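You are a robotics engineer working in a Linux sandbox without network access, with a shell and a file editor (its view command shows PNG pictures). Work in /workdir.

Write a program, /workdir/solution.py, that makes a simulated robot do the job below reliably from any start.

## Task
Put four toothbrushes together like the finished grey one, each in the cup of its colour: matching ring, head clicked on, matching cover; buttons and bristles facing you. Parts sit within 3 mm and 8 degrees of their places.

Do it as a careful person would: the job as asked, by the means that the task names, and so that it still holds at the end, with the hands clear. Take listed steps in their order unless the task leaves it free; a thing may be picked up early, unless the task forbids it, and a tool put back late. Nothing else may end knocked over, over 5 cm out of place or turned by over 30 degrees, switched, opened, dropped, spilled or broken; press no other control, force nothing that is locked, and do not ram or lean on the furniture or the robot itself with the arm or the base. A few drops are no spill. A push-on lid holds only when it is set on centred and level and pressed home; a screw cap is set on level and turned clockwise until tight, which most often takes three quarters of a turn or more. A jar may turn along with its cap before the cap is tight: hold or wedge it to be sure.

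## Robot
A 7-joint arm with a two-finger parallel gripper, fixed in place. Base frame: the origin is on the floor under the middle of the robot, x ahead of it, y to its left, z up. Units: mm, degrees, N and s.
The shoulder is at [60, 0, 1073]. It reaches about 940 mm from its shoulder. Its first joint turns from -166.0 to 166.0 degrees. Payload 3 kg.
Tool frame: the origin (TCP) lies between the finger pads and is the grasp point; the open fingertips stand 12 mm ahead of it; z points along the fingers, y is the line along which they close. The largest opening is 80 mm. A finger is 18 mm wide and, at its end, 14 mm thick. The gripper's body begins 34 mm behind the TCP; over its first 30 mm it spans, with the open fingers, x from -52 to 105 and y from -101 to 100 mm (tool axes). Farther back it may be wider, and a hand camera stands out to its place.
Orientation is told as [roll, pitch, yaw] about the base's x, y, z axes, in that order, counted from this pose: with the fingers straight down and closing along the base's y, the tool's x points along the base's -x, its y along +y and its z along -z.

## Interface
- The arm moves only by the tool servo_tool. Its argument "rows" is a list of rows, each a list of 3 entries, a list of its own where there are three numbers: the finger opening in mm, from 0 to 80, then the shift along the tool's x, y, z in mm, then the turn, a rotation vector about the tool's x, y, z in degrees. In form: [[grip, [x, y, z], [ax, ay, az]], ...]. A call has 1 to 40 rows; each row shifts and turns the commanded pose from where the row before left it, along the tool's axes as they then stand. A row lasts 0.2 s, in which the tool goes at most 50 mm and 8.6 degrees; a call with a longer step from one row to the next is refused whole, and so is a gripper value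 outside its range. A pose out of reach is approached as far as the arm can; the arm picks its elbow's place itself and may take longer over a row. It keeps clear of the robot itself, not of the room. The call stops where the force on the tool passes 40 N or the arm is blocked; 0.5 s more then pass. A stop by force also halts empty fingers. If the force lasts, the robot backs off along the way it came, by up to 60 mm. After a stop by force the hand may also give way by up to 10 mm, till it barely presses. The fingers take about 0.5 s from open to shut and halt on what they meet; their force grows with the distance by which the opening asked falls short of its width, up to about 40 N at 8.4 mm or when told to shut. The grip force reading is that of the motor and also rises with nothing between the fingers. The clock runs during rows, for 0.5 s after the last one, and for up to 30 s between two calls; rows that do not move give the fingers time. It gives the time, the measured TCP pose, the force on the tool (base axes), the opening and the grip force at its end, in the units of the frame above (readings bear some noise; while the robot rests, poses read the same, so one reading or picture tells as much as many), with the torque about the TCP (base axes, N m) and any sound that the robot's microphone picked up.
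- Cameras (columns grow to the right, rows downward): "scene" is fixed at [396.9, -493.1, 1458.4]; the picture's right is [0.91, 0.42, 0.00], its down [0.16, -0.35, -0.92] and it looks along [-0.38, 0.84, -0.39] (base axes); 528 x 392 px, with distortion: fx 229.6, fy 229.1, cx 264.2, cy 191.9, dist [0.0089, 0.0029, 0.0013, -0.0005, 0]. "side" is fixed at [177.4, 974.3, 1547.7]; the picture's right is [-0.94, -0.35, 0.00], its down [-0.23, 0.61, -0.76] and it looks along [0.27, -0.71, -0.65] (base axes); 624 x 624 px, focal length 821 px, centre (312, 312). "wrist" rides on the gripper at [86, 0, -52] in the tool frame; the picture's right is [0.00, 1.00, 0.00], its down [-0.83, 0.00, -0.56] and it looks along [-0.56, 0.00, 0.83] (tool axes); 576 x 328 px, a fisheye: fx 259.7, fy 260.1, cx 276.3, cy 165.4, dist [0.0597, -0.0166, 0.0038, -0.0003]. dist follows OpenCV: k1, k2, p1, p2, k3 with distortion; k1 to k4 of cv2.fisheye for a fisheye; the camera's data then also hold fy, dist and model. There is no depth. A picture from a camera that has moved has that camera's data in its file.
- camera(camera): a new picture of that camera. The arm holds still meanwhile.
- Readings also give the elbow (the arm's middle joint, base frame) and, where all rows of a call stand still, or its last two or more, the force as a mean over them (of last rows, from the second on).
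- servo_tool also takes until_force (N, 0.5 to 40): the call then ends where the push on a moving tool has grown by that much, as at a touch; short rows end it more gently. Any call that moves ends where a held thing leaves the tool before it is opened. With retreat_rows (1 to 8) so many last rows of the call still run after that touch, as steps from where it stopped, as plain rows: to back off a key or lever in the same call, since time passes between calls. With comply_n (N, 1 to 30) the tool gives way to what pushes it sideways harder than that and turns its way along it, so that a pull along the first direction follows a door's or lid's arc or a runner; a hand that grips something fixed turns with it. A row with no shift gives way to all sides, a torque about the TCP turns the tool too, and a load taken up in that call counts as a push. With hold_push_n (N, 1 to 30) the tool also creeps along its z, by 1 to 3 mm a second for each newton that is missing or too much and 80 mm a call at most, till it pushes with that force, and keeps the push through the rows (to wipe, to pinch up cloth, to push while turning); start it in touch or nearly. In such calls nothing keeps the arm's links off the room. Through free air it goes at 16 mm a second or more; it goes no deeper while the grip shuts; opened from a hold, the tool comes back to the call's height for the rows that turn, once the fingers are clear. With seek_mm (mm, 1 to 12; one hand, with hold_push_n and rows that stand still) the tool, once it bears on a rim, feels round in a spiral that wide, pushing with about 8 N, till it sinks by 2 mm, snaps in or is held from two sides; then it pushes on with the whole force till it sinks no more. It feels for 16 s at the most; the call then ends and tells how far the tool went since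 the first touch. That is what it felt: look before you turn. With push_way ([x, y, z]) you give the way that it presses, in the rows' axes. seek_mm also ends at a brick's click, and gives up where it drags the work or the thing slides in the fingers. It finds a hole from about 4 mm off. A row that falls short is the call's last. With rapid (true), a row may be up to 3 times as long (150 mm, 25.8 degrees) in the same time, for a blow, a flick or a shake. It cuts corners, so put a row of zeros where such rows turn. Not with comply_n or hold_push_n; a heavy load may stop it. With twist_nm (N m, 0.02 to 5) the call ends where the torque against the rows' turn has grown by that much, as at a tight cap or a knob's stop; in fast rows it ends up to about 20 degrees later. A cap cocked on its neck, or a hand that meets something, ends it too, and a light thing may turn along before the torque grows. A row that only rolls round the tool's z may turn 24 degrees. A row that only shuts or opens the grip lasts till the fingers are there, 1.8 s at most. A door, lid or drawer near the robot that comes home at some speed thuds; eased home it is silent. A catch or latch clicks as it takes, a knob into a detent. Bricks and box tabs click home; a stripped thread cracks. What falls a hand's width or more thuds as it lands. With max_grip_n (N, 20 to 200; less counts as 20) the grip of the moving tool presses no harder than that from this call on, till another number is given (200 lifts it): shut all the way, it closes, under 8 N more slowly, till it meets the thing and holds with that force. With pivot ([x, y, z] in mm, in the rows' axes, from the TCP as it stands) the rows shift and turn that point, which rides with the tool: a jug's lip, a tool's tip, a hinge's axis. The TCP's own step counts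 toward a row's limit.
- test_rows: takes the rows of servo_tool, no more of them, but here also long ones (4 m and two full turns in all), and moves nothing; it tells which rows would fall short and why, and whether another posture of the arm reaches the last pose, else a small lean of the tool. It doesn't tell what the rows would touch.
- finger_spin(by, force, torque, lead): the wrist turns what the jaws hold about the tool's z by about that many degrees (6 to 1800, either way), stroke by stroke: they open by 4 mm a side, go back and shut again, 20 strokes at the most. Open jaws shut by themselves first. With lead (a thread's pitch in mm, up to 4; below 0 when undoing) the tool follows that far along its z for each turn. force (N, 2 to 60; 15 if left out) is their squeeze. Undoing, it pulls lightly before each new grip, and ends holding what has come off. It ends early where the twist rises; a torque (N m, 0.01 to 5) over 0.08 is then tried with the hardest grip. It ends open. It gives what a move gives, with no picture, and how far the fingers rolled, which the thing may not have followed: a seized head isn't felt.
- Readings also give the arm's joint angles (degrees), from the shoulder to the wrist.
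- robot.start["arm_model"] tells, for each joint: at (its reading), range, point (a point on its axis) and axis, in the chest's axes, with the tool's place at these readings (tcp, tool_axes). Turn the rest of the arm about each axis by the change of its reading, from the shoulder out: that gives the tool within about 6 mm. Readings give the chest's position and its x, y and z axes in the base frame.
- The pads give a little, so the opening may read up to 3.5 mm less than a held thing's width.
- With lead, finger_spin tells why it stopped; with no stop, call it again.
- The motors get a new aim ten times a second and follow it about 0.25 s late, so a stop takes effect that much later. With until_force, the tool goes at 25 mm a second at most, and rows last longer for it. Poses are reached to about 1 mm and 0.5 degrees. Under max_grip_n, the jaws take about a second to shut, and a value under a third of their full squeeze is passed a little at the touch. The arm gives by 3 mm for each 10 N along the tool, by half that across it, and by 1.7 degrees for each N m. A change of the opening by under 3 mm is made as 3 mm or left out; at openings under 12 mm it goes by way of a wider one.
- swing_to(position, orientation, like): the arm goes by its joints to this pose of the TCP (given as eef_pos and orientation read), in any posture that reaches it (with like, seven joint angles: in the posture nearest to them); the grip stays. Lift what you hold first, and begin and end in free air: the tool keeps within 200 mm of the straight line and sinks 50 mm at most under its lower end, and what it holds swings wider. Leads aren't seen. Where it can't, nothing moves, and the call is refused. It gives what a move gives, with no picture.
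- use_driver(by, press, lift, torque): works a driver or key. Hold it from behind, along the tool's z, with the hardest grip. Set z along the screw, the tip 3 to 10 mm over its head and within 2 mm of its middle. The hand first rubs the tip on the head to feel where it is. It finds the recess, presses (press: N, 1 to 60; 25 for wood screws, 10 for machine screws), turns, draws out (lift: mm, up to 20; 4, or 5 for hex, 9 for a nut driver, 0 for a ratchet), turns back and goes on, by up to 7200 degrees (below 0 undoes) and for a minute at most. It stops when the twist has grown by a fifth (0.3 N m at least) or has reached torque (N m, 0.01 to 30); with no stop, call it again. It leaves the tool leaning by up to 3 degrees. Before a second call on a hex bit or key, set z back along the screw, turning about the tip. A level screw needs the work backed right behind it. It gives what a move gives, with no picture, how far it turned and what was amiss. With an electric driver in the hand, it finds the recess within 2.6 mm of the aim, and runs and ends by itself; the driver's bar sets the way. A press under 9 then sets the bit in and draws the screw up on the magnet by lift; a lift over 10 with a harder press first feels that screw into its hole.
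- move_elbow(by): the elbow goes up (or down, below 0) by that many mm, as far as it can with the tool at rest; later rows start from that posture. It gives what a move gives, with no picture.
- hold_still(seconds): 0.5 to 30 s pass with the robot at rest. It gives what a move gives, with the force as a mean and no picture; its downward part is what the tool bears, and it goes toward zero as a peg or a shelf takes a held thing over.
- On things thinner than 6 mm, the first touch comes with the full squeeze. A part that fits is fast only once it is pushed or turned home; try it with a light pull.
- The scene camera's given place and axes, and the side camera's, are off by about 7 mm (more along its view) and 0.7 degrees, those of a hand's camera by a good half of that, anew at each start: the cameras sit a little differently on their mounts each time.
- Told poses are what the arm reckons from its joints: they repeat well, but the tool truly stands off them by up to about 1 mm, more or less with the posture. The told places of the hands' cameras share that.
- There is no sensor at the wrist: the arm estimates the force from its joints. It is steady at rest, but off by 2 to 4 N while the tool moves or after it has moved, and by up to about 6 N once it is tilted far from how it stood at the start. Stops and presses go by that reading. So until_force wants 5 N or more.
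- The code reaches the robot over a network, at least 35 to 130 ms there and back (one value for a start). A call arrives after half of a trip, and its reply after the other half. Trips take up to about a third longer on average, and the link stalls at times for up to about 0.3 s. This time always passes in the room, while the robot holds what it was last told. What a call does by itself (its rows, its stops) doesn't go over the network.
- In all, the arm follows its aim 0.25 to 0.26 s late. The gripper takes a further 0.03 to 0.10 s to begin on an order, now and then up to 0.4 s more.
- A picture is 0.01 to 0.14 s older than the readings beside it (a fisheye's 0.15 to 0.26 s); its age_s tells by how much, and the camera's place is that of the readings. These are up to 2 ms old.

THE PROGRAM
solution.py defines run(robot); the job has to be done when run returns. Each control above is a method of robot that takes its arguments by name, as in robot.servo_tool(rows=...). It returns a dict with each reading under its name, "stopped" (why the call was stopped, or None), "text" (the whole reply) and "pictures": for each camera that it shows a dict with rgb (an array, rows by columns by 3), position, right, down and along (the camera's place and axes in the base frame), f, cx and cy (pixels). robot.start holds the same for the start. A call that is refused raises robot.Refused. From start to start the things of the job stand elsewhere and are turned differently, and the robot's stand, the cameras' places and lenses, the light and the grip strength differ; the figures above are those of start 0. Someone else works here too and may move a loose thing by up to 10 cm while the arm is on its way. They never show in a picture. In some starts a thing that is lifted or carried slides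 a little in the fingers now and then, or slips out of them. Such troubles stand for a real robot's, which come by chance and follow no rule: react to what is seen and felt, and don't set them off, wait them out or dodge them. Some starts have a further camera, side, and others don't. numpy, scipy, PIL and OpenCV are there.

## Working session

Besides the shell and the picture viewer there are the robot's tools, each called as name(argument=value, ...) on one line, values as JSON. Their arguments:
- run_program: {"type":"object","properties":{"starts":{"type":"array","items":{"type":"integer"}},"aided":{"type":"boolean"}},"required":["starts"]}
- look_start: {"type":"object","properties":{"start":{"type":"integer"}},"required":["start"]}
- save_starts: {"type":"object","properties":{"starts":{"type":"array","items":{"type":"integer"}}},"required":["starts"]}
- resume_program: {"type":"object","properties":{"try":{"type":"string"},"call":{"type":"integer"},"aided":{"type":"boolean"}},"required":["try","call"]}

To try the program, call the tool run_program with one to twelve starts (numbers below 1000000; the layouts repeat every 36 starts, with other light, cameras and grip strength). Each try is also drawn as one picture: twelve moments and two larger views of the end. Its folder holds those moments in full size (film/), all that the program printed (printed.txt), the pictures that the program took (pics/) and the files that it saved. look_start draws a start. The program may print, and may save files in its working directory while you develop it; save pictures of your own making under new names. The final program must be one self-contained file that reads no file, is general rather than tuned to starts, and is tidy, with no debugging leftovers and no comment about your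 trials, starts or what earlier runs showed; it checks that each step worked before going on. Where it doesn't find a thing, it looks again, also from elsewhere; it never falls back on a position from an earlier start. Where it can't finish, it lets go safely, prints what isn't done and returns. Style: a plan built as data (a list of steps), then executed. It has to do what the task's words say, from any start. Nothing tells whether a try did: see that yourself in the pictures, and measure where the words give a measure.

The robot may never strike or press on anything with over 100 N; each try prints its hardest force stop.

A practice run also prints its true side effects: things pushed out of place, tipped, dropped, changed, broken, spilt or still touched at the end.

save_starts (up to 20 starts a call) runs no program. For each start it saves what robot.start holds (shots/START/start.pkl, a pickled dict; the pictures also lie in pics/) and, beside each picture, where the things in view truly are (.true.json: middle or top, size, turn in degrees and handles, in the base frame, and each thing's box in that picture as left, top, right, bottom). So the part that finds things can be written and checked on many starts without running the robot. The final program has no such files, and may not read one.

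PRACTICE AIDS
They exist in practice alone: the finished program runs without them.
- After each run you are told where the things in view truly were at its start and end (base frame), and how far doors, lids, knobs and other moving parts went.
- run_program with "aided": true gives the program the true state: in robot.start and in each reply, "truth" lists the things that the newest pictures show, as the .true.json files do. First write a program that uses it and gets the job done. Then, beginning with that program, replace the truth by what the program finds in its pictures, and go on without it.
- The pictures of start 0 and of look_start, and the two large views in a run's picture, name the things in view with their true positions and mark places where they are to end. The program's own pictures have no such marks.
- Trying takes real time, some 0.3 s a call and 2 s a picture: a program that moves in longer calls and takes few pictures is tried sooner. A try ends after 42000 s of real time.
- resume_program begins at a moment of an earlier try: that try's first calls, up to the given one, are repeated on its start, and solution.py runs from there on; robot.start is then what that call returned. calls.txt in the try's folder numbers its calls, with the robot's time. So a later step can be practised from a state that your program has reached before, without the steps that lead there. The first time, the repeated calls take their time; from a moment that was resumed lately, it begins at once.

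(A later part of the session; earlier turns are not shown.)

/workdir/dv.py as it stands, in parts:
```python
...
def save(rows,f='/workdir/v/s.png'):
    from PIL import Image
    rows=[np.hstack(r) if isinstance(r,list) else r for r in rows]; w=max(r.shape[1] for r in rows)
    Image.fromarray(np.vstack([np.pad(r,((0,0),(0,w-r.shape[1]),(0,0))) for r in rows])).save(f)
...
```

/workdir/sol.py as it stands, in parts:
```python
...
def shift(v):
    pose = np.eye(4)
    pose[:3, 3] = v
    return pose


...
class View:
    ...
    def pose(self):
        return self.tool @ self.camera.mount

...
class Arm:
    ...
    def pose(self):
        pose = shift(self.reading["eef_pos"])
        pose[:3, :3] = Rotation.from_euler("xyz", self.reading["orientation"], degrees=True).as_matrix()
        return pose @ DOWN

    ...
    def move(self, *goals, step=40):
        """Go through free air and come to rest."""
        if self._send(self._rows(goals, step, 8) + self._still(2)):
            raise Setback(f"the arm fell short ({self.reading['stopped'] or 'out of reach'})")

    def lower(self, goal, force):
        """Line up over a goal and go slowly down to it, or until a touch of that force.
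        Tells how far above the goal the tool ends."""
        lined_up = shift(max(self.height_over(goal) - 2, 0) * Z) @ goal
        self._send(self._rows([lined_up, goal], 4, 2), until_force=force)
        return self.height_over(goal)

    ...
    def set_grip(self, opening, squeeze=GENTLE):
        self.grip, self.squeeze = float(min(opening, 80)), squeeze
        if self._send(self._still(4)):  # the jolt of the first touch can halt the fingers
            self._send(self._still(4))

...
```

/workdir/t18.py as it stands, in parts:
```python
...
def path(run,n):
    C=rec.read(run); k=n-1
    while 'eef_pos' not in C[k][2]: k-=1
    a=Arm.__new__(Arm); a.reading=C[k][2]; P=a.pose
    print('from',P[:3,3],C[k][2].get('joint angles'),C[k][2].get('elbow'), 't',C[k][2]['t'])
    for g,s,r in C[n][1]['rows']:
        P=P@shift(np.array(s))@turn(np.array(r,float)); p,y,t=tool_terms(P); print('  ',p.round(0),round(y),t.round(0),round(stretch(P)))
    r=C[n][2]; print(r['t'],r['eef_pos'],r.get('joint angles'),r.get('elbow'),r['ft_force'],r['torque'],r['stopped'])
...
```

run_program(starts=[1000,1001,1002,1003,1004,1005])

```text
start 1000: the program ran to its end; ended at 1030 s after 508 calls; force stops 0; side effects: none; picture: runs/033_start1000/film.png
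truly, at the start (base frame, mm): toothbrush handle middle [538.0, 435.0, 950.0], turned -45.0 degrees; marker ring middle [550.0, 197.0, 864.0], turned -18.0 degrees; bristle cover middle [405.0, 282.0, 874.0], turned -88.0 degrees; toothbrush handle middle [498.0, 475.0, 950.0], turned -45.0 degrees; marker ring middle [373.0, 337.0, 864.0], turned 117.0 degrees; bristle cover middle [371.0, 487.0, 877.0], turned -96.0 degrees; toothbrush handle middle [459.0, 514.0, 950.0], turned -45.0 degrees; marker ring middle [338.0, 444.0, 864.0], turned -11.0 degrees; bristle cover middle [644.0, 356.0, 874.0], turned -167.0 degrees; toothbrush handle middle [578.0, 396.0, 950.0], turned -45.0 degrees; marker ring middle [323.0, 394.0, 869.0], turned -5.0 degrees; bristle cover middle [576.0, 152.0, 874.0], turned 153.0 degrees; brush head middle [420.0, 476.0, 910.0], turned -45.0 degrees; brush head middle [460.0, 436.0, 910.0], turned -45.0 degrees; brush head middle [499.0, 397.0, 910.0], turned -45.0 degrees; brush head middle [539.0, 357.0, 910.0], turned -45.0 degrees
truly, at the end (base frame, mm): toothbrush handle middle [597.0, 279.0, 958.0], turned -45.0 degrees; marker ring middle [598.0, 279.0, 1015.0], turned 16.0 degrees; bristle cover middle [595.0, 276.0, 1092.0], turned -45.0 degrees; toothbrush handle middle [633.0, 244.0, 958.0], turned -45.0 degrees; marker ring middle [633.0, 243.0, 1015.0], turned 73.0 degrees; bristle cover middle [630.0, 240.0, 1092.0], turned -45.0 degrees; toothbrush handle middle [669.0, 209.0, 958.0], turned -46.0 degrees; marker ring middle [669.0, 208.0, 1015.0], turned -69.0 degrees; bristle cover middle [666.0, 205.0, 1092.0], turned 135.0 degrees; toothbrush handle middle [703.0, 173.0, 958.0], turned -45.0 degrees; marker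 ring middle [704.0, 173.0, 1015.0], turned 141.0 degrees; bristle cover middle [701.0, 170.0, 1092.0], turned 135.0 degrees; brush head middle [595.0, 277.0, 1062.0], turned -45.0 degrees; brush head middle [631.0, 242.0, 1062.0], turned -45.0 degrees; brush head middle [667.0, 207.0, 1062.0], turned -45.0 degrees; brush head middle [701.0, 171.0, 1062.0], turned -45.0 degrees
Setback in set aside yellow ring - the arm fell short (stopped in row 2: the held thing left the tool; the commanded pose is now the measured one)
Setback in set aside yellow ring - the arm fell short (stopped in row 2: the held thing left the tool; the commanded pose is now the measured one)

start 1001: the program ran to its end; ended at 759 s after 369 calls; force stops 0; side effects: none; picture: runs/033_start1001/film.png
truly, at the start (base frame, mm): toothbrush handle middle [432.0, 541.0, 950.0], turned -45.0 degrees; marker ring middle [313.0, 415.0, 872.0], turned -46.0 degrees; bristle cover middle [230.0, 459.0, 874.0], turned 136.0 degrees; toothbrush handle middle [392.0, 581.0, 950.0], turned -45.0 degrees; marker ring middle [457.0, 269.0, 864.0], turned 34.0 degrees; bristle cover middle [207.0, 532.0, 874.0], turned 10.0 degrees; toothbrush handle middle [353.0, 620.0, 950.0], turned -45.0 degrees; marker ring middle [424.0, 316.0, 864.0], turned -26.0 degrees; bristle cover middle [603.0, 398.0, 874.0], turned 91.0 degrees; toothbrush handle middle [471.0, 502.0, 950.0], turned -45.0 degrees; marker ring middle [283.0, 514.0, 872.0], turned -127.0 degrees; bristle cover middle [524.0, 479.0, 874.0], turned 84.0 degrees; brush head middle [314.0, 582.0, 910.0], turned -45.0 degrees; brush head middle [354.0, 542.0, 910.0], turned -45.0 degrees; brush head middle [393.0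, 503.0, 910.0], turned -45.0 degrees; brush head middle [433.0, 463.0, 910.0], turned -45.0 degrees
truly, at the end (base frame, mm): toothbrush handle middle [491.0, 385.0, 958.0], turned -45.0 degrees; marker ring middle [492.0, 386.0, 1015.0], turned 15.0 degrees; bristle cover middle [488.0, 382.0, 1092.0], turned 135.0 degrees; toothbrush handle middle [526.0, 350.0, 958.0], turned -46.0 degrees; marker ring middle [526.0, 351.0, 1015.0], turned 68.0 degrees; bristle cover middle [523.0, 347.0, 1092.0], turned -45.0 degrees; toothbrush handle middle [562.0, 315.0, 958.0], turned -44.0 degrees; marker ring middle [562.0, 315.0, 1015.0], turned -9.0 degrees; bristle cover middle [560.0, 312.0, 1092.0], turned 135.0 degrees; toothbrush handle middle [597.0, 279.0, 958.0], turned -45.0 degrees; marker ring middle [597.0, 280.0, 1015.0], turned 172.0 degrees; bristle cover middle [594.0, 277.0, 1092.0], turned 135.0 degrees; brush head middle [489.0, 383.0, 1062.0], turned -45.0 degrees; brush head middle [524.0, 348.0, 1062.0], turned -45.0 degrees; brush head middle [560.0, 313.0, 1062.0], turned -45.0 degrees; brush head middle [595.0, 278.0, 1062.0], turned -45.0 degrees

start 1002: the program ran to its end; ended at 670 s after 328 calls; force stops 0; side effects: none; picture: runs/033_start1002/film.png
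truly, at the start (base frame, mm): toothbrush handle middle [503.0, 470.0, 950.0], turned -45.0 degrees; marker ring middle [356.0, 331.0, 864.0], turned 32.0 degrees; bristle cover middle [438.0, 378.0, 882.0], turned -165.0 degrees; toothbrush handle middle [463.0, 510.0, 950.0], turned -45.0 degrees; marker ring middle [454.0, 318.0, 872.0], turned -174.0 degrees; bristle cover middle [377.0, 375.0, 882.0], turned 175.0 degrees; toothbrush handle middle [423.0, 550.0, 950.0], turned -45.0 degrees; marker ring middle [316.0, 499.0, 864.0], turned 25.0 degrees; bristle cover middle [284.0, 421.0, 874.0], turned -136.0 degrees; toothbrush handle middle [542.0, 431.0, 950.0], turned -45.0 degrees; marker ring middle [650.0, 345.0, 864.0], turned -5.0 degrees; bristle cover middle [377.0, 558.0, 874.0], turned 41.0 degrees; brush head middle [385.0, 511.0, 910.0], turned -45.0 degrees; brush head middle [424.0, 471.0, 910.0], turned -45.0 degrees; brush head middle [464.0, 432.0, 910.0], turned -45.0 degrees; brush head middle [504.0, 392.0, 910.0], turned -45.0 degrees
truly, at the end (base frame, mm): toothbrush handle middle [562.0, 315.0, 958.0], turned -45.0 degrees; marker ring middle [562.0, 316.0, 1015.0], turned 75.0 degrees; bristle cover middle [559.0, 312.0, 1092.0], turned -45.0 degrees; toothbrush handle middle [597.0, 279.0, 958.0], turned -45.0 degrees; marker ring middle [597.0, 280.0, 1015.0], turned -129.0 degrees; bristle cover middle [594.0, 276.0, 1092.0], turned -45.0 degrees; toothbrush handle middle [633.0, 245.0, 958.0], turned -45.0 degrees; marker ring middle [633.0, 245.0, 1015.0], turned -21.0 degrees; bristle cover middle [630.0, 242.0, 1092.0], turned -45.0 degrees; toothbrush handle middle [668.0, 208.0, 958.0], turned -45.0 degrees; marker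 ring middle [668.0, 209.0, 1015.0], turned 22.0 degrees; bristle cover middle [664.0, 205.0, 1092.0], turned -45.0 degrees; brush head middle [560.0, 314.0, 1062.0], turned -45.0 degrees; brush head middle [595.0, 277.0, 1062.0], turned -45.0 degrees; brush head middle [631.0, 243.0, 1062.0], turned -44.0 degrees; brush head middle [666.0, 207.0, 1062.0], turned -45.0 degrees

start 1003: the program ran to its end; ended at 660 s after 331 calls; force stops 0; side effects: none; picture: runs/033_start1003/film.png
truly, at the start (base frame, mm): toothbrush handle middle [467.0, 576.0, 950.0], turned -45.0 degrees; marker ring middle [520.0, 309.0, 864.0], turned -46.0 degrees; bristle cover middle [374.0, 472.0, 882.0], turned -5.0 degrees; toothbrush handle middle [428.0, 616.0, 950.0], turned -45.0 degrees; marker ring middle [307.0, 628.0, 864.0], turned -105.0 degrees; bristle cover middle [426.0, 485.0, 882.0], turned -168.0 degrees; toothbrush handle middle [388.0, 655.0, 950.0], turned -45.0 degrees; marker ring middle [475.0, 332.0, 864.0], turned 171.0 degrees; bristle cover middle [388.0, 377.0, 874.0], turned -82.0 degrees; toothbrush handle middle [507.0, 537.0, 950.0], turned -45.0 degrees; marker ring middle [363.0, 554.0, 872.0], turned 97.0 degrees; bristle cover middle [266.0, 508.0, 874.0], turned -153.0 degrees; brush head middle [350.0, 617.0, 910.0], turned -45.0 degrees; brush head middle [389.0, 577.0, 910.0], turned -45.0 degrees; brush head middle [429.0, 538.0, 910.0], turned -45.0 degrees; brush head middle [468.0, 498.0, 910.0], turned -45.0 degrees
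truly, at the end (base frame, mm): toothbrush handle middle [526.0, 420.0, 958.0], turned -45.0 degrees; marker ring middle [527.0, 421.0, 1015.0], turned -24.0 degrees; bristle cover middle [524.0, 417.0, 1092.0], turned 135.0 degrees; toothbrush handle middle [561.0, 385.0, 958.0], turned -45.0 degrees; marker ring middle [562.0, 386.0, 1015.0], turned -166.0 degrees; bristle cover middle [559.0, 382.0, 1092.0], turned -45.0 degrees; toothbrush handle middle [598.0, 350.0, 958.0], turned -45.0 degrees; marker ring middle [599.0, 349.0, 1015.0], turned -107.0 degrees; bristle cover middle [595.0, 347.0, 1092.0], turned -45.0 degrees; toothbrush handle middle [632.0, 314.0, 958.0], turned -45.0 degrees; marker ring middle [633.0, 315.0, 1015.0], turned -53.0 degrees; bristle cover middle [630.0, 311.0, 1092.0], turned 135.0 degrees; brush head middle [524.0, 418.0, 1062.0], turned -45.0 degrees; brush head middle [560.0, 383.0, 1062.0], turned -45.0 degrees; brush head middle [596.0, 348.0, 1062.0], turned -45.0 degrees; brush head middle [631.0, 312.0, 1062.0], turned -45.0 degrees

start 1004: the program ran to its end; ended at 1114 s after 544 calls; force stops 0; side effects: none; picture: runs/033_start1004/film.png
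truly, at the start (base frame, mm): toothbrush handle middle [538.0, 577.0, 950.0], turned -45.0 degrees; marker ring middle [451.0, 535.0, 872.0], turned -36.0 degrees; bristle cover middle [312.0, 519.0, 874.0], turned 11.0 degrees; toothbrush handle middle [498.0, 616.0, 950.0], turned -45.0 degrees; marker ring middle [470.0, 373.0, 864.0], turned 54.0 degrees; bristle cover middle [346.0, 570.0, 882.0], turned -112.0 degrees; toothbrush handle middle [459.0, 656.0, 950.0], turned -45.0 degrees; marker ring middle [391.0, 437.0, 864.0], turned 29.0 degrees; bristle cover middle [650.0, 502.0, 874.0], turned -36.0 degrees; toothbrush handle middle [577.0, 537.0, 950.0], turned -45.0 degrees; marker ring middle [493.0, 483.0, 872.0], turned 114.0 degrees; bristle cover middle [528.0, 366.0, 874.0], turned 100.0 degrees; brush head middle [420.0, 617.0, 910.0], turned -45.0 degrees; brush head middle [460.0, 578.0, 910.0], turned -45.0 degrees; brush head middle [499.0, 538.0, 910.0], turned -45.0 degrees; brush head middle [539.0, 498.0, 910.0], turned -45.0 degrees
truly, at the end (base frame, mm): toothbrush handle middle [597.0, 420.0, 958.0], turned -44.0 degrees; marker ring middle [597.0, 421.0, 1015.0], turned -173.0 degrees; bristle cover middle [595.0, 417.0, 1092.0], turned -45.0 degrees; toothbrush handle middle [633.0, 385.0, 958.0], turned -45.0 degrees; marker ring middle [633.0, 385.0, 1015.0], turned 84.0 degrees; bristle cover middle [630.0, 383.0, 1092.0], turned -45.0 degrees; toothbrush handle middle [668.0, 351.0, 958.0], turned -45.0 degrees; marker ring middle [669.0, 350.0, 1015.0], turned 75.0 degrees; bristle cover middle [665.0, 348.0, 1092.0], turned -45.0 degrees; toothbrush handle middle [703.0, 315.0, 958.0], turned -44.0 degrees; marker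 ring middle [703.0, 315.0, 1015.0], turned -21.0 degrees; bristle cover middle [700.0, 312.0, 1092.0], turned 135.0 degrees; brush head middle [595.0, 418.0, 1062.0], turned -45.0 degrees; brush head middle [631.0, 383.0, 1062.0], turned -45.0 degrees; brush head middle [667.0, 349.0, 1062.0], turned -45.0 degrees; brush head middle [701.0, 314.0, 1062.0], turned -45.0 degrees
Setback in fit on yellow cover - it is not where it was
Setback in fit on teal cover - the arm fell short (stopped in row 12: the held thing left the tool; the commanded pose is now the measured one)
Setback in fit on yellow cover - there is no room to grasp it

start 1005: the program ran to its end; ended at 786 s after 384 calls; force stops 1, the hardest at 348 N; side effects: none; picture: runs/033_start1005/film.png
truly, at the start (base frame, mm): toothbrush handle middle [538.0, 576.0, 950.0], turned -45.0 degrees; marker ring middle [688.0, 482.0, 864.0], turned 141.0 degrees; bristle cover middle [491.0, 342.0, 874.0], turned 55.0 degrees; toothbrush handle middle [499.0, 616.0, 950.0], turned -45.0 degrees; marker ring middle [491.0, 479.0, 872.0], turned -5.0 degrees; bristle cover middle [424.0, 482.0, 882.0], turned 42.0 degrees; toothbrush handle middle [459.0, 655.0, 950.0], turned -45.0 degrees; marker ring middle [586.0, 320.0, 864.0], turned -78.0 degrees; bristle cover middle [380.0, 542.0, 882.0], turned -43.0 degrees; toothbrush handle middle [578.0, 537.0, 950.0], turned -45.0 degrees; marker ring middle [311.0, 519.0, 864.0], turned -158.0 degrees; bristle cover middle [349.0, 480.0, 874.0], turned -160.0 degrees; brush head middle [420.0, 617.0, 910.0], turned -45.0 degrees; brush head middle [460.0, 577.0, 910.0], turned -45.0 degrees; brush head middle [500.0, 538.0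, 910.0], turned -45.0 degrees; brush head middle [539.0, 498.0, 910.0], turned -45.0 degrees
truly, at the end (base frame, mm): toothbrush handle middle [597.0, 420.0, 958.0], turned -45.0 degrees; marker ring middle [597.0, 420.0, 1015.0], turned -11.0 degrees; bristle cover middle [594.0, 418.0, 1092.0], turned 135.0 degrees; toothbrush handle middle [633.0, 385.0, 958.0], turned -44.0 degrees; marker ring middle [632.0, 385.0, 1015.0], turned 59.0 degrees; bristle cover middle [629.0, 383.0, 1092.0], turned 135.0 degrees; toothbrush handle middle [668.0, 349.0, 958.0], turned -36.0 degrees; marker ring middle [668.0, 349.0, 1015.0], turned 47.0 degrees; bristle cover middle [670.0, 345.0, 1092.0], turned 12.0 degrees; toothbrush handle middle [704.0, 314.0, 958.0], turned -39.0 degrees; marker ring middle [704.0, 315.0, 1015.0], turned 161.0 degrees; bristle cover middle [702.0, 311.0, 1093.0], turned 146.0 degrees; brush head middle [596.0, 418.0, 1062.0], turned -45.0 degrees; brush head middle [631.0, 384.0, 1062.0], turned -45.0 degrees; brush head middle [669.0, 347.0, 1062.0], turned 10.0 degrees; brush head middle [702.0, 312.0, 1063.0], turned -34.0 degrees
Setback in fit on yellow cover - it slipped out of the fingers
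```

```bash
cd /workdir/runs/033_start1005 && ls; ls pics | wc -l; ls pics | tr '\n' ' ' | cut -c1-600; cat printed.txt; awk '{printf "%s:%s%s ",$1,$2,substr($4,1,2)}' calls.txt | cut -c2000-; ls film
```

```text
calls.txt
film
film.png
pics
printed.txt
solution.py
248
000_scene.json 000_scene.png 000_side.json 000_side.png 000_wrist.json 000_wrist.png 003_wrist.json 003_wrist.png 006_wrist.json 006_wrist.png 008_wrist.json 008_wrist.png 011_wrist.json 011_wrist.png 013_wrist.json 013_wrist.png 016_wrist.json 016_wrist.png 018_wrist.json 018_wrist.png 020_wrist.json 020_wrist.png 023_wrist.json 023_wrist.png 025_wrist.json 025_wrist.png 027_wrist.json 027_wrist.png 030_wrist.json 030_wrist.png 032_wrist.json 032_wrist.png 034_wrist.json 034_wrist.png 037_wrist.json 037_wrist.png 040_wrist.json 040_wrist.png 042_wrist.json 042_wrist.png 045_wrist.json 045_wri
Setback in fit on yellow cover - it slipped out of the fingers
te 181:386.0se 182:386.1ca 183:390.6se 184:390.6ca 185:393.2se 186:395.6se 187:397.4se 188:399.9se 189:400.0ca 190:404.7se 191:404.8ca 192:406.7se 193:410.1se 194:411.7se 195:413.9se 196:414.0ca 197:418.2se 198:418.3ca 199:418.7te 200:423.7se 201:423.8ca 202:427.4se 203:427.5ca 204:430.4se 205:432.8se 206:434.4se 207:436.9se 208:437.0ca 209:441.1se 210:441.2ca 211:443.8se 212:446.5se 213:448.0se 214:450.0se 215:451.6se 216:453.9se 217:453.9ca 218:455.1te 219:459.8se 220:459.9ca 221:463.5se 222:463.6ca 223:466.2se 224:468.6se 225:470.4se 226:473.9se 227:474.0ca 228:479.7se 229:479.8ca 230:481.9se 231:485.2se 232:486.8se 233:489.0se 234:489.1ca 235:491.1te 236:497.2se 237:497.3ca 238:501.0se 239:501.1ca 240:503.7se 241:506.1se 242:508.1se 243:510.6se 244:510.7ca 245:514.9se 246:515.0ca 247:516.9se 248:520.3se 249:521.9se 250:524.1se 251:524.3ca 252:528.8se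 253:528.9ca 254:530.2te 255:535.6se 256:538.0se 257:540.4se 258:542.0se 259:543.7se 260:545.3se 261:547.5se 262:552.5se 263:552.6ca 264:553.0te 265:557.9se 266:557.9ca 267:561.6se 268:561.7ca 269:564.3se 270:566.7se 271:568.3se 272:570.8se 273:570.9ca 274:574.9se 275:575.0ca 276:577.4se 277:580.0se 278:581.6se 279:583.5se 280:585.1se 281:587.4se 282:587.5ca 283:588.4te 284:592.9se 285:593.0ca 286:596.6se 287:596.7ca 288:599.3se 289:601.7se 290:603.5se 291:606.0se 292:606.0ca 293:611.3se 294:611.4ca 295:613.5se 296:616.5se 297:621.9se 298:623.3se 299:624.9se 300:626.9se 301:630.3se 302:630.4ca 303:632.4se 304:632.5ca 305:634.5se 306:634.6ca 307:636.6se 308:636.7ca 309:638.9se 310:639.0ca 311:641.0se 312:641.1ca 313:644.2se 314:644.3ca 315:646.3se 316:646.4ca 317:648.8se 318:648.9ca 319:650.9se 320:651.0ca 321:656.6se 322:656.7ca 323:658.5se 324:658.6ca 325:661.9se 326:662.0ca 327:664.2se 328:664.3ca 329:676.1se 330:676.2ca 331:676.6te 332:682.9se 333:683.0ca 334:686.7se 335:686.8ca 336:689.4se 337:691.8se 338:693.4se 339:695.9se 340:696.0ca 341:700.1se 342:700.2ca 343:702.9se 344:705.6se 345:707.0se 346:709.2se 347:710.8se 348:713.0se 349:713.1ca 350:714.1te 351:718.9se 352:719.1ca 353:722.8se 354:722.9ca 355:725.4se 356:727.8se 357:729.6se 358:732.1se 359:732.2ca 360:737.8se 361:737.9ca 362:740.1se 363:743.3se 364:744.9se 365:747.1se 366:747.2ca 367:748.0te 368:754.3se 369:754.4ca 370:758.0se 371:758.1ca 372:760.7se 373:763.1se 374:764.9se 375:768.4se 376:768.5ca 377:774.5se 378:774.5ca 379:776.7se 380:779.8se 381:781.4se 382:783.6se 383:783.7ca 384:785.7se 
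00_0s.png
01_28s.png
02_86s.png
03_112s.png
04_148s.png
05_189s.png
06_259s.png
07_324s.png
08_405s.png
09_501s.png
10_657s.png
11_786s.png
```

View /workdir/runs/033_start1005/film.png

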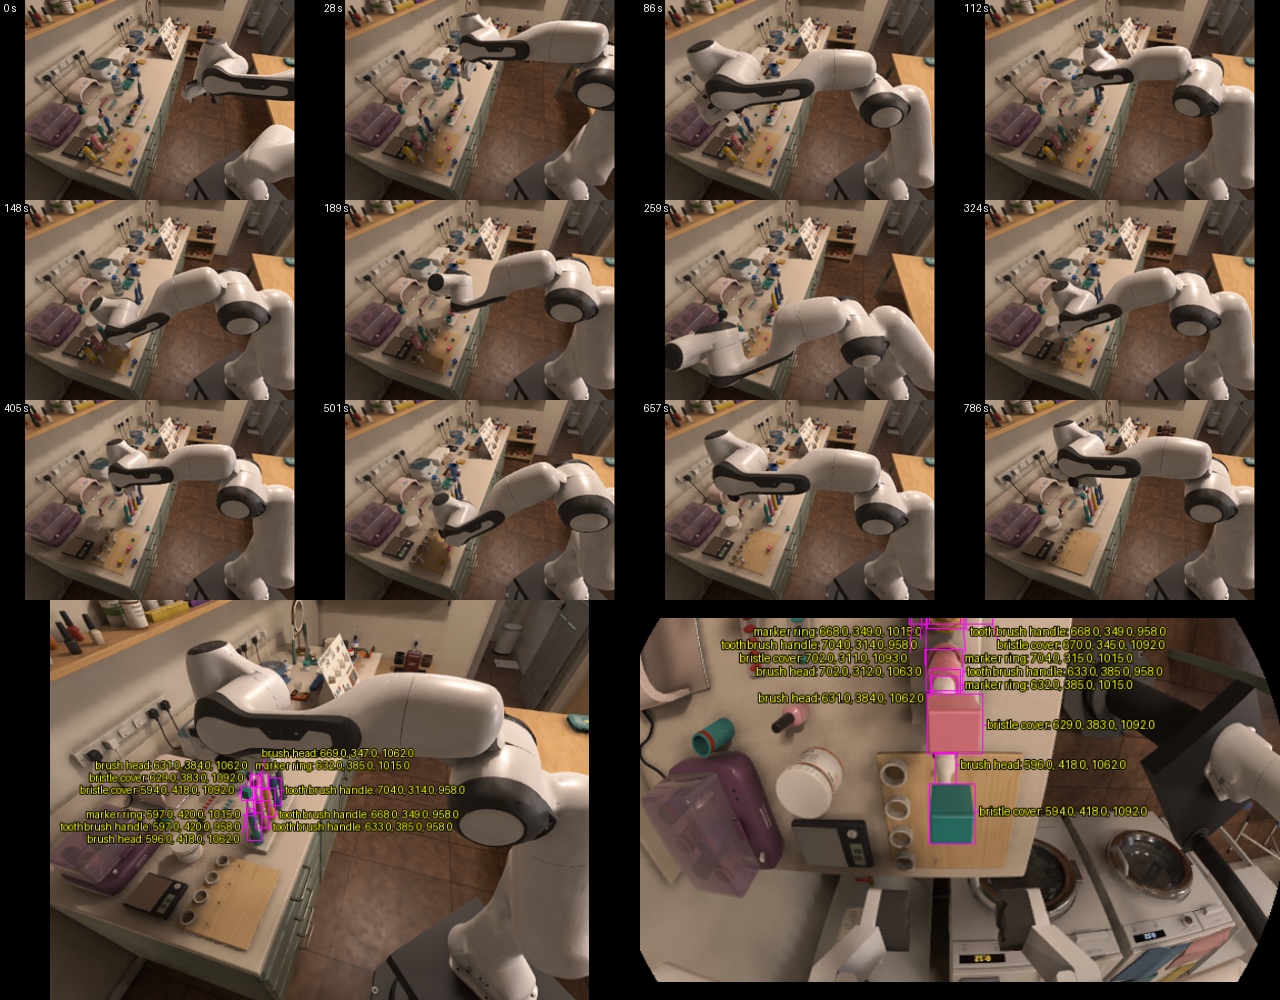

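```bash
cd /workdir && python -c "
from PIL import Image
ims=[Image.open(f'runs/033_start1005/pics/{n}_wrist.png') for n in (287,292,294,302)]
W=Image.new('RGB',(1152,656))
for k,i in enumerate(ims): W.paste(i,(k%2*576,k//2*328))
W.save('v/s.png')"; cat > peek.py <<'E'
def run(robot):
    print(robot.start['text'])
    T=robot.camera(camera='wrist')['truth']
    print([(t['name'][-6:],t['centre'],t['yaw'],t['tilt']) for t in T if 'centre' in t and t['centre'][2]>940])
    for c in ('side','scene'):
        try: robot.camera(camera=c)
        except Exception: pass
E
cp peek.py solution.py
```

```text
Traceback (most recent call last):
  File "<string>", line 3, in <module>
    ims=[Image.open(f'runs/033_start1005/pics/{n}_wrist.png') for n in (287,292,294,302)]
         ~~~~~~~~~~^^^^^^^^^^^^^^^^^^^^^^^^^^^^^^^^^^^^^^^^^^
FileNotFoundError: [Errno 2] No such file or directory: 'runs/033_start1005/pics/287_wrist.png'
```

View /workdir/v/s.png

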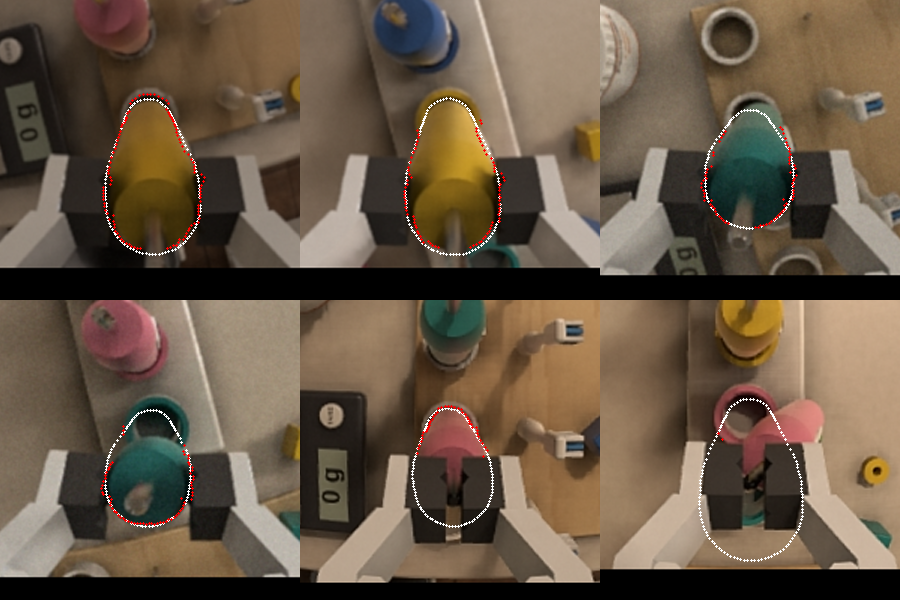

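resume_program(try="033_start1005", call=296, aided=true)

```text
start 1005: the program ran to its end; ended at 617 s after 3 calls; force stops 1, the hardest at 348 N; side effects: none; picture: runs/034_start1005/film.png
truly, at the start (base frame, mm): toothbrush handle middle [538.0, 576.0, 950.0], turned -45.0 degrees; marker ring middle [688.0, 482.0, 864.0], turned 141.0 degrees; bristle cover middle [491.0, 342.0, 874.0], turned 55.0 degrees; toothbrush handle middle [499.0, 616.0, 950.0], turned -45.0 degrees; marker ring middle [491.0, 479.0, 872.0], turned -5.0 degrees; bristle cover middle [424.0, 482.0, 882.0], turned 42.0 degrees; toothbrush handle middle [459.0, 655.0, 950.0], turned -45.0 degrees; marker ring middle [586.0, 320.0, 864.0], turned -78.0 degrees; bristle cover middle [380.0, 542.0, 882.0], turned -43.0 degrees; toothbrush handle middle [578.0, 537.0, 950.0], turned -45.0 degrees; marker ring middle [311.0, 519.0, 864.0], turned -158.0 degrees; bristle cover middle [349.0, 480.0, 874.0], turned -160.0 degrees; brush head middle [420.0, 617.0, 910.0], turned -45.0 degrees; brush head middle [460.0, 577.0, 910.0], turned -45.0 degrees; brush head middle [500.0, 538.0, 910.0], turned -45.0 degrees; brush head middle [539.0, 498.0, 910.0], turned -45.0 degrees
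truly, at the end (base frame, mm): toothbrush handle middle [598.0, 421.0, 958.0], turned -45.0 degrees; marker ring middle [598.0, 421.0, 1015.0], turned -11.0 degrees; bristle cover middle [491.0, 342.0, 874.0], turned 55.0 degrees; toothbrush handle middle [633.0, 385.0, 958.0], turned -44.0 degrees; marker ring middle [632.0, 385.0, 1015.0], turned 59.0 degrees; bristle cover middle [424.0, 482.0, 882.0], turned 42.0 degrees; toothbrush handle middle [667.0, 349.0, 959.0], turned -36.0 degrees; marker ring middle [666.0, 349.0, 1015.0], turned 47.0 degrees; bristle cover middle [668.0, 344.0, 1092.0], turned 12.0 degrees; toothbrush handle middle [704.0, 314.0, 959.0], turned -39.0 degrees; marker ring middle [705.0, 314.0, 1016.0], turned 162.0 degrees; bristle cover middle [703.0, 309.0, 1093.0], turned 146.0 degrees; brush head middle [420.0, 617.0, 910.0], turned -45.0 degrees; brush head middle [631.0, 384.0, 1062.0], turned -45.0 degrees; brush head middle [667.0, 346.0, 1062.0], turned 10.0 degrees; brush head middle [703.0, 311.0, 1063.0], turned -34.0 degrees
t: 616.5
eef_pos: [690.4, 335.9, 1176.9]
orientation: [-10.0, -8.1, 45.6]
ft_force: [3.0, -1.1, 0.9]
torque: [0.06, 0.39, 0.07]
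gripper_width: 27.5
grasp_force: 3.5
joint angles: [45.1, 23.9, -20.0, 74.8, 1.0, 71.7, -17.6]
elbow: [220.0, 120.9, 1329.8]
joints allow a turn about the tool's z of: [140.0, -200.0]
chest position: [0.1, -0.4, 1073.1]
chest axes: [[1.0, -0.0001, -0.0001], [0.0001, 1.0, 0.0004], [0.0001, -0.0004, 1.0]]
stops so far: 1, the hardest at 348 N
stopped in row 12: the force on the tool passed its limit at 348 N (the readings are from after the stop); the commanded pose is now the measured one
[('handle', [598.0, 421.0, 958.0], -45.0, 0), ('r ring', [598.0, 421.0, 1015.0], -11.0, 0), ('handle', [633.0, 385.0, 958.0], -44.0, 0), ('r ring', [632.0, 385.0, 1015.0], 59.0, 0), ('handle', [669.0, 350.0, 959.0], -36.0, 1), ('r ring', [668.0, 351.0, 1015.0], 47.0, 1), (' cover', [671.0, 347.0, 1092.0], 12.0, 0), ('handle', [706.0, 315.0, 959.0], -39.0, 2), ('r ring', [708.0, 317.0, 1016.0], 162.0, 2), (' cover', [707.0, 313.0, 1094.0], 146.0, 1), ('h head', [631.0, 384.0, 1062.0], -45.0, 0), ('h head', [669.0, 349.0, 1062.0], 10.0, 1), ('h head', [707.0, 315.0, 1063.0], -34.0, 1)]
```

resume_program(try="033_start1005", call=297, aided=true)

```text
start 1005: the program ran to its end; ended at 622 s after 3 calls; force stops 1, the hardest at 348 N; side effects: tb cover yellow is still touched; picture: runs/035_start1005/film.png
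truly, at the start (base frame, mm): toothbrush handle middle [538.0, 576.0, 950.0], turned -45.0 degrees; marker ring middle [688.0, 482.0, 864.0], turned 141.0 degrees; bristle cover middle [491.0, 342.0, 874.0], turned 55.0 degrees; toothbrush handle middle [499.0, 616.0, 950.0], turned -45.0 degrees; marker ring middle [491.0, 479.0, 872.0], turned -5.0 degrees; bristle cover middle [424.0, 482.0, 882.0], turned 42.0 degrees; toothbrush handle middle [459.0, 655.0, 950.0], turned -45.0 degrees; marker ring middle [586.0, 320.0, 864.0], turned -78.0 degrees; bristle cover middle [380.0, 542.0, 882.0], turned -43.0 degrees; toothbrush handle middle [578.0, 537.0, 950.0], turned -45.0 degrees; marker ring middle [311.0, 519.0, 864.0], turned -158.0 degrees; bristle cover middle [349.0, 480.0, 874.0], turned -160.0 degrees; brush head middle [420.0, 617.0, 910.0], turned -45.0 degrees; brush head middle [460.0, 577.0, 910.0], turned -45.0 degrees; brush head middle [500.0, 538.0, 910.0], turned -45.0 degrees; brush head middle [539.0, 498.0, 910.0], turned -45.0 degrees
truly, at the end (base frame, mm): toothbrush handle middle [598.0, 421.0, 958.0], turned -45.0 degrees; marker ring middle [598.0, 421.0, 1015.0], turned -11.0 degrees; bristle cover middle [491.0, 342.0, 874.0], turned 55.0 degrees; toothbrush handle middle [633.0, 385.0, 958.0], turned -44.0 degrees; marker ring middle [632.0, 385.0, 1015.0], turned 59.0 degrees; bristle cover middle [424.0, 482.0, 882.0], turned 42.0 degrees; toothbrush handle middle [668.0, 349.0, 958.0], turned -36.0 degrees; marker ring middle [668.0, 350.0, 1015.0], turned 47.0 degrees; bristle cover middle [670.0, 345.0, 1092.0], turned 12.0 degrees; toothbrush handle middle [704.0, 314.0, 958.0], turned -39.0 degrees; marker ring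 middle [704.0, 315.0, 1015.0], turned 161.0 degrees; bristle cover middle [702.0, 310.0, 1093.0], turned 146.0 degrees; brush head middle [420.0, 617.0, 910.0], turned -45.0 degrees; brush head middle [631.0, 384.0, 1062.0], turned -45.0 degrees; brush head middle [669.0, 347.0, 1062.0], turned 10.0 degrees; brush head middle [702.0, 312.0, 1063.0], turned -34.0 degrees
t: 621.9
eef_pos: [664.1, 349.2, 1119.5]
orientation: [-0.1, 0.5, 45.2]
ft_force: [0.6, 2.2, 2.4]
torque: [-0.23, 0.15, 0.08]
gripper_width: 0.0
grasp_force: 15.3
joint angles: [42.0, 28.3, -16.4, 72.9, 7.5, 80.3, -19.0]
elbow: [239.0, 128.9, 1313.8]
joints allow a turn about the tool's z of: [150.0, -200.0]
chest position: [-0.0, 0.0, 1073.1]
chest axes: [[1.0, 0.0, 0.0], [0.0, 1.0, 0.0], [0.0, 0.0, 1.0]]
stops so far: 1, the hardest at 348 N
stopped in row 24: the force on the tool changed by as much as was asked; the commanded pose now lies on the row's line, as far along as the tool got
[('handle', [598.0, 421.0, 958.0], -45.0, 0), ('r ring', [598.0, 421.0, 1015.0], -11.0, 0), ('handle', [633.0, 385.0, 958.0], -44.0, 0), ('r ring', [632.0, 385.0, 1015.0], 59.0, 0), ('handle', [668.0, 349.0, 958.0], -36.0, 0), ('r ring', [668.0, 350.0, 1015.0], 47.0, 0), (' cover', [670.0, 345.0, 1092.0], 12.0, 0), ('handle', [704.0, 314.0, 958.0], -39.0, 0), ('r ring', [704.0, 315.0, 1015.0], 161.0, 0), (' cover', [702.0, 310.0, 1093.0], 146.0, 2), ('h head', [631.0, 384.0, 1062.0], -45.0, 0), ('h head', [669.0, 347.0, 1062.0], 10.0, 0), ('h head', [702.0, 312.0, 1063.0], -34.0, 0)]
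```

```bash
cd /workdir && cat > solution.py <<'E'
import sys; sys.path.insert(0,'/workdir')
from sol import *
def run(robot):
    sys.stdout=open('/workdir/exp.txt','w',buffering=1)
    a=Arm(robot); a.grip=0.0
    def show(tag):
        r=a.reading; T=robot.camera(camera='wrist')['truth']
        print(tag,r['eef_pos'],r['orientation'],r['ft_force'],r['gripper_width'],r['grasp_force'],r.get('heard') or '',(r['stopped'] or '')[:60],[(t['name'][-6:],t['centre'],t['yaw'],t['tilt']) for t in T if 'centre' in t and t['centre'][2]>1040 and norm(np.array(t['centre'][:2])-(666,348))<20])
    show('start')
    z0=a.pose[2,3]
    for d in (10,20,26,29,31,32,33,34,35,36,37,38,39):
        a.lower(shift((z0-d-a.pose[2,3])*Z)@a.pose,8); show(d)
E
ls runs/033_start1005/pics | tail -4
```

```text
424_wrist.json
424_wrist.png
429_wrist.json
429_wrist.png
```

resume_program(try="033_start1005", call=295, aided=true)

```text
start 1005: the program ran to its end; ended at 632 s after 27 calls; force stops 0; side effects: tb cover yellow is still touched; picture: runs/036_start1005/film.png
truly, at the start (base frame, mm): toothbrush handle middle [538.0, 576.0, 950.0], turned -45.0 degrees; marker ring middle [688.0, 482.0, 864.0], turned 141.0 degrees; bristle cover middle [491.0, 342.0, 874.0], turned 55.0 degrees; toothbrush handle middle [499.0, 616.0, 950.0], turned -45.0 degrees; marker ring middle [491.0, 479.0, 872.0], turned -5.0 degrees; bristle cover middle [424.0, 482.0, 882.0], turned 42.0 degrees; toothbrush handle middle [459.0, 655.0, 950.0], turned -45.0 degrees; marker ring middle [586.0, 320.0, 864.0], turned -78.0 degrees; bristle cover middle [380.0, 542.0, 882.0], turned -43.0 degrees; toothbrush handle middle [578.0, 537.0, 950.0], turned -45.0 degrees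; marker ring middle [311.0, 519.0, 864.0], turned -158.0 degrees; bristle cover middle [349.0, 480.0, 874.0], turned -160.0 degrees; brush head middle [420.0, 617.0, 910.0], turned -45.0 degrees; brush head middle [460.0, 577.0, 910.0], turned -45.0 degrees; brush head middle [500.0, 538.0, 910.0], turned -45.0 degrees; brush head middle [539.0, 498.0, 910.0], turned -45.0 degrees
truly, at the end (base frame, mm): toothbrush handle middle [598.0, 421.0, 958.0], turned -45.0 degrees; marker ring middle [598.0, 421.0, 1015.0], turned -11.0 degrees; bristle cover middle [491.0, 342.0, 874.0], turned 55.0 degrees; toothbrush handle middle [632.0, 386.0, 958.0], turned -43.0 degrees; marker ring middle [632.0, 385.0, 1015.0], turned 60.0 degrees; bristle cover middle [424.0, 482.0, 882.0], turned 42.0 degrees; toothbrush handle middle [668.0, 351.0, 958.0], turned -45.0 degrees; marker ring middle [668.0, 351.0, 1015.0], turned -48.0 degrees; bristle cover middle [665.0, 347.0, 1096.0], turned -45.0 degrees; toothbrush handle middle [703.0, 315.0, 958.0], turned -45.0 degrees; marker ring middle [702.0, 315.0, 1015.0], turned -124.0 degrees; bristle cover middle [700.0, 313.0, 1092.0], turned 135.0 degrees; brush head middle [420.0, 617.0, 910.0], turned -45.0 degrees; brush head middle [630.0, 384.0, 1062.0], turned -45.0 degrees; brush head middle [667.0, 349.0, 1062.0], turned -45.0 degrees; brush head middle [701.0, 313.0, 1062.0], turned -45.0 degrees
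```

```bash
cd /workdir && cat exp.txt
```

```text
start [663.8, 347.8, 1134.4] [0.1, 0.0, 45.0] [2.3, 1.3, -0.1] 17.7 16.8   [(' cover', [665.0, 348.0, 1126.0], -45.0, 0), ('h head', [667.0, 349.0, 1062.0], -45.0, 0)]
10 [664.6, 347.7, 1124.3] [0.1, 0.0, 45.0] [2.2, 1.7, 0.5] 17.7 16.5   [(' cover', [665.0, 348.0, 1116.0], -45.0, 0), ('h head', [667.0, 349.0, 1062.0], -45.0, 0)]
20 [664.5, 347.8, 1114.1] [0.1, 0.0, 45.0] [1.0, 1.8, 0.9] 17.7 17.0   [(' cover', [665.0, 348.0, 1106.0], -45.0, 0), ('h head', [667.0, 349.0, 1062.0], -45.0, 0)]
26 [664.7, 347.6, 1108.6] [0.1, 0.0, 45.0] [1.7, 1.3, 1.5] 17.7 16.9   [(' cover', [665.0, 348.0, 1100.0], -45.0, 0), ('h head', [667.0, 349.0, 1062.0], -45.0, 0)]
29 [664.6, 347.8, 1105.7] [0.1, 0.0, 45.0] [1.5, 1.4, 1.7] 17.7 17.2   [(' cover', [665.0, 348.0, 1097.0], -45.0, 0), ('h head', [667.0, 349.0, 1062.0], -45.0, 0)]
31 [664.5, 347.7, 1103.9] [0.1, 0.0, 44.9] [1.4, 1.4, 2.4] 17.7 17.0   [(' cover', [665.0, 348.0, 1095.0], -45.0, 0), ('h head', [667.0, 349.0, 1062.0], -45.0, 0)]
32 [664.6, 347.6, 1101.5] [0.1, 0.0, 45.0] [1.7, 1.8, 1.8] 17.7 17.3   [(' cover', [665.0, 348.0, 1093.0], -45.0, 0), ('h head', [667.0, 349.0, 1062.0], -45.0, 0)]
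33 [664.6, 347.6, 1101.6] [0.1, 0.0, 44.9] [1.6, 1.8, 1.6] 17.7 16.7   [(' cover', [665.0, 348.0, 1093.0], -45.0, 0), ('h head', [667.0, 349.0, 1062.0], -45.0, 0)]
34 [664.6, 347.5, 1101.0] [0.1, 0.0, 44.9] [1.5, 1.9, 3.0] 17.7 16.5   [(' cover', [665.0, 348.0, 1092.0], -45.0, 0), ('h head', [667.0, 349.0, 1062.0], -45.0, 0)]
35 [664.6, 347.5, 1101.0] [0.1, -0.1, 44.9] [1.6, 1.7, 5.1] 17.7 16.7   [(' cover', [665.0, 347.0, 1092.0], -45.0, 0), ('h head', [667.0, 349.0, 1062.0], -45.0, 0)]
36 [664.7, 347.4, 1101.0] [0.1, -0.3, 45.0] [1.5, 1.7, 9.6] 17.7 16.6   [(' cover', [665.0, 347.0, 1092.0], -45.0, 0), ('h head', [667.0, 349.0, 1062.0], -45.0, 0)]
37 [664.8, 347.6, 1101.0] [-0.1, -0.3, 45.0] [1.2, 2.2, 14.3] 17.7 15.9   [(' cover', [665.0, 348.0, 1092.0], -45.0, 0), ('h head', [667.0, 349.0, 1062.0], -45.0, 0)]
38 [664.7, 347.2, 1089.3] [-0.1, 0.0, 45.0] [0.9, 2.3, 5.2] 17.7 17.0   [(' cover', [665.0, 347.0, 1092.0], -45.0, 1), ('h head', [667.0, 349.0, 1062.0], -45.0, 0)]
39 [664.3, 347.2, 1093.3] [-0.1, 0.1, 44.9] [2.0, 2.5, -0.4] 17.7 17.0   [(' cover', [665.0, 347.0, 1096.0], -45.0, 1), ('h head', [667.0, 349.0, 1062.0], -45.0, 0)]
```

```bash
cd /workdir && cat > solution.py <<'E'
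import sys; sys.path.insert(0,'/workdir')
from sol import *
def run(robot):
    sys.stdout=open('/workdir/exp.txt','w',buffering=1)
    a=Arm(robot); a.grip=0.0
    def show(tag):
        r=a.reading
        print(tag,r['eef_pos'],r['orientation'],r['ft_force'],r['gripper_width'],r['grasp_force'],r.get('heard') or '',(r['stopped'] or '')[:70])
    show('start')
    p0=a.pose; rng=np.random.default_rng(0)
    for d in range(40):
        a.lower(shift(np.append(rng.normal(0,.4,2)+(.5,0),-41))@p0,8); show(d)
        if 'passed' in (a.reading['stopped'] or ''): break
        if a.pose[2,3]<1099.5:
            a.set_grip(26); a.move(shift(-33.4*Z)@p0); a.set_grip(0)
        a.move(p0,step=8)
E
```

```text
(no output)
```

resume_program(try="033_start1005", call=295)

```text
start 1005: the program ran to its end; ended at 831 s after 89 calls; force stops 0; side effects: tb cover yellow is still touched; picture: runs/037_start1005/film.png
truly, at the start (base frame, mm): toothbrush handle middle [538.0, 576.0, 950.0], turned -45.0 degrees; marker ring middle [688.0, 482.0, 864.0], turned 141.0 degrees; bristle cover middle [491.0, 342.0, 874.0], turned 55.0 degrees; toothbrush handle middle [499.0, 616.0, 950.0], turned -45.0 degrees; marker ring middle [491.0, 479.0, 872.0], turned -5.0 degrees; bristle cover middle [424.0, 482.0, 882.0], turned 42.0 degrees; toothbrush handle middle [459.0, 655.0, 950.0], turned -45.0 degrees; marker ring middle [586.0, 320.0, 864.0], turned -78.0 degrees; bristle cover middle [380.0, 542.0, 882.0], turned -43.0 degrees; toothbrush handle middle [578.0, 537.0, 950.0], turned -45.0 degrees; marker ring middle [311.0, 519.0, 864.0], turned -158.0 degrees; bristle cover middle [349.0, 480.0, 874.0], turned -160.0 degrees; brush head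 middle [420.0, 617.0, 910.0], turned -45.0 degrees; brush head middle [460.0, 577.0, 910.0], turned -45.0 degrees; brush head middle [500.0, 538.0, 910.0], turned -45.0 degrees; brush head middle [539.0, 498.0, 910.0], turned -45.0 degrees
truly, at the end (base frame, mm): toothbrush handle middle [598.0, 421.0, 958.0], turned -45.0 degrees; marker ring middle [598.0, 421.0, 1015.0], turned -11.0 degrees; bristle cover middle [491.0, 342.0, 874.0], turned 55.0 degrees; toothbrush handle middle [632.0, 386.0, 958.0], turned -43.0 degrees; marker ring middle [632.0, 385.0, 1015.0], turned 60.0 degrees; bristle cover middle [424.0, 482.0, 882.0], turned 42.0 degrees; toothbrush handle middle [669.0, 351.0, 958.0], turned -44.0 degrees; marker ring middle [668.0, 351.0, 1015.0], turned -48.0 degrees; bristle cover middle [665.0, 349.0, 1126.0], turned -45.0 degrees; toothbrush handle middle [703.0, 315.0, 958.0], turned -45.0 degrees; marker ring middle [702.0, 315.0, 1015.0], turned -124.0 degrees; bristle cover middle [700.0, 313.0, 1092.0], turned 135.0 degrees; brush head middle [420.0, 617.0, 910.0], turned -45.0 degrees; brush head middle [630.0, 384.0, 1062.0], turned -45.0 degrees; brush head middle [667.0, 349.0, 1062.0], turned -45.0 degrees; brush head middle [701.0, 313.0, 1062.0], turned -45.0 degrees
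```

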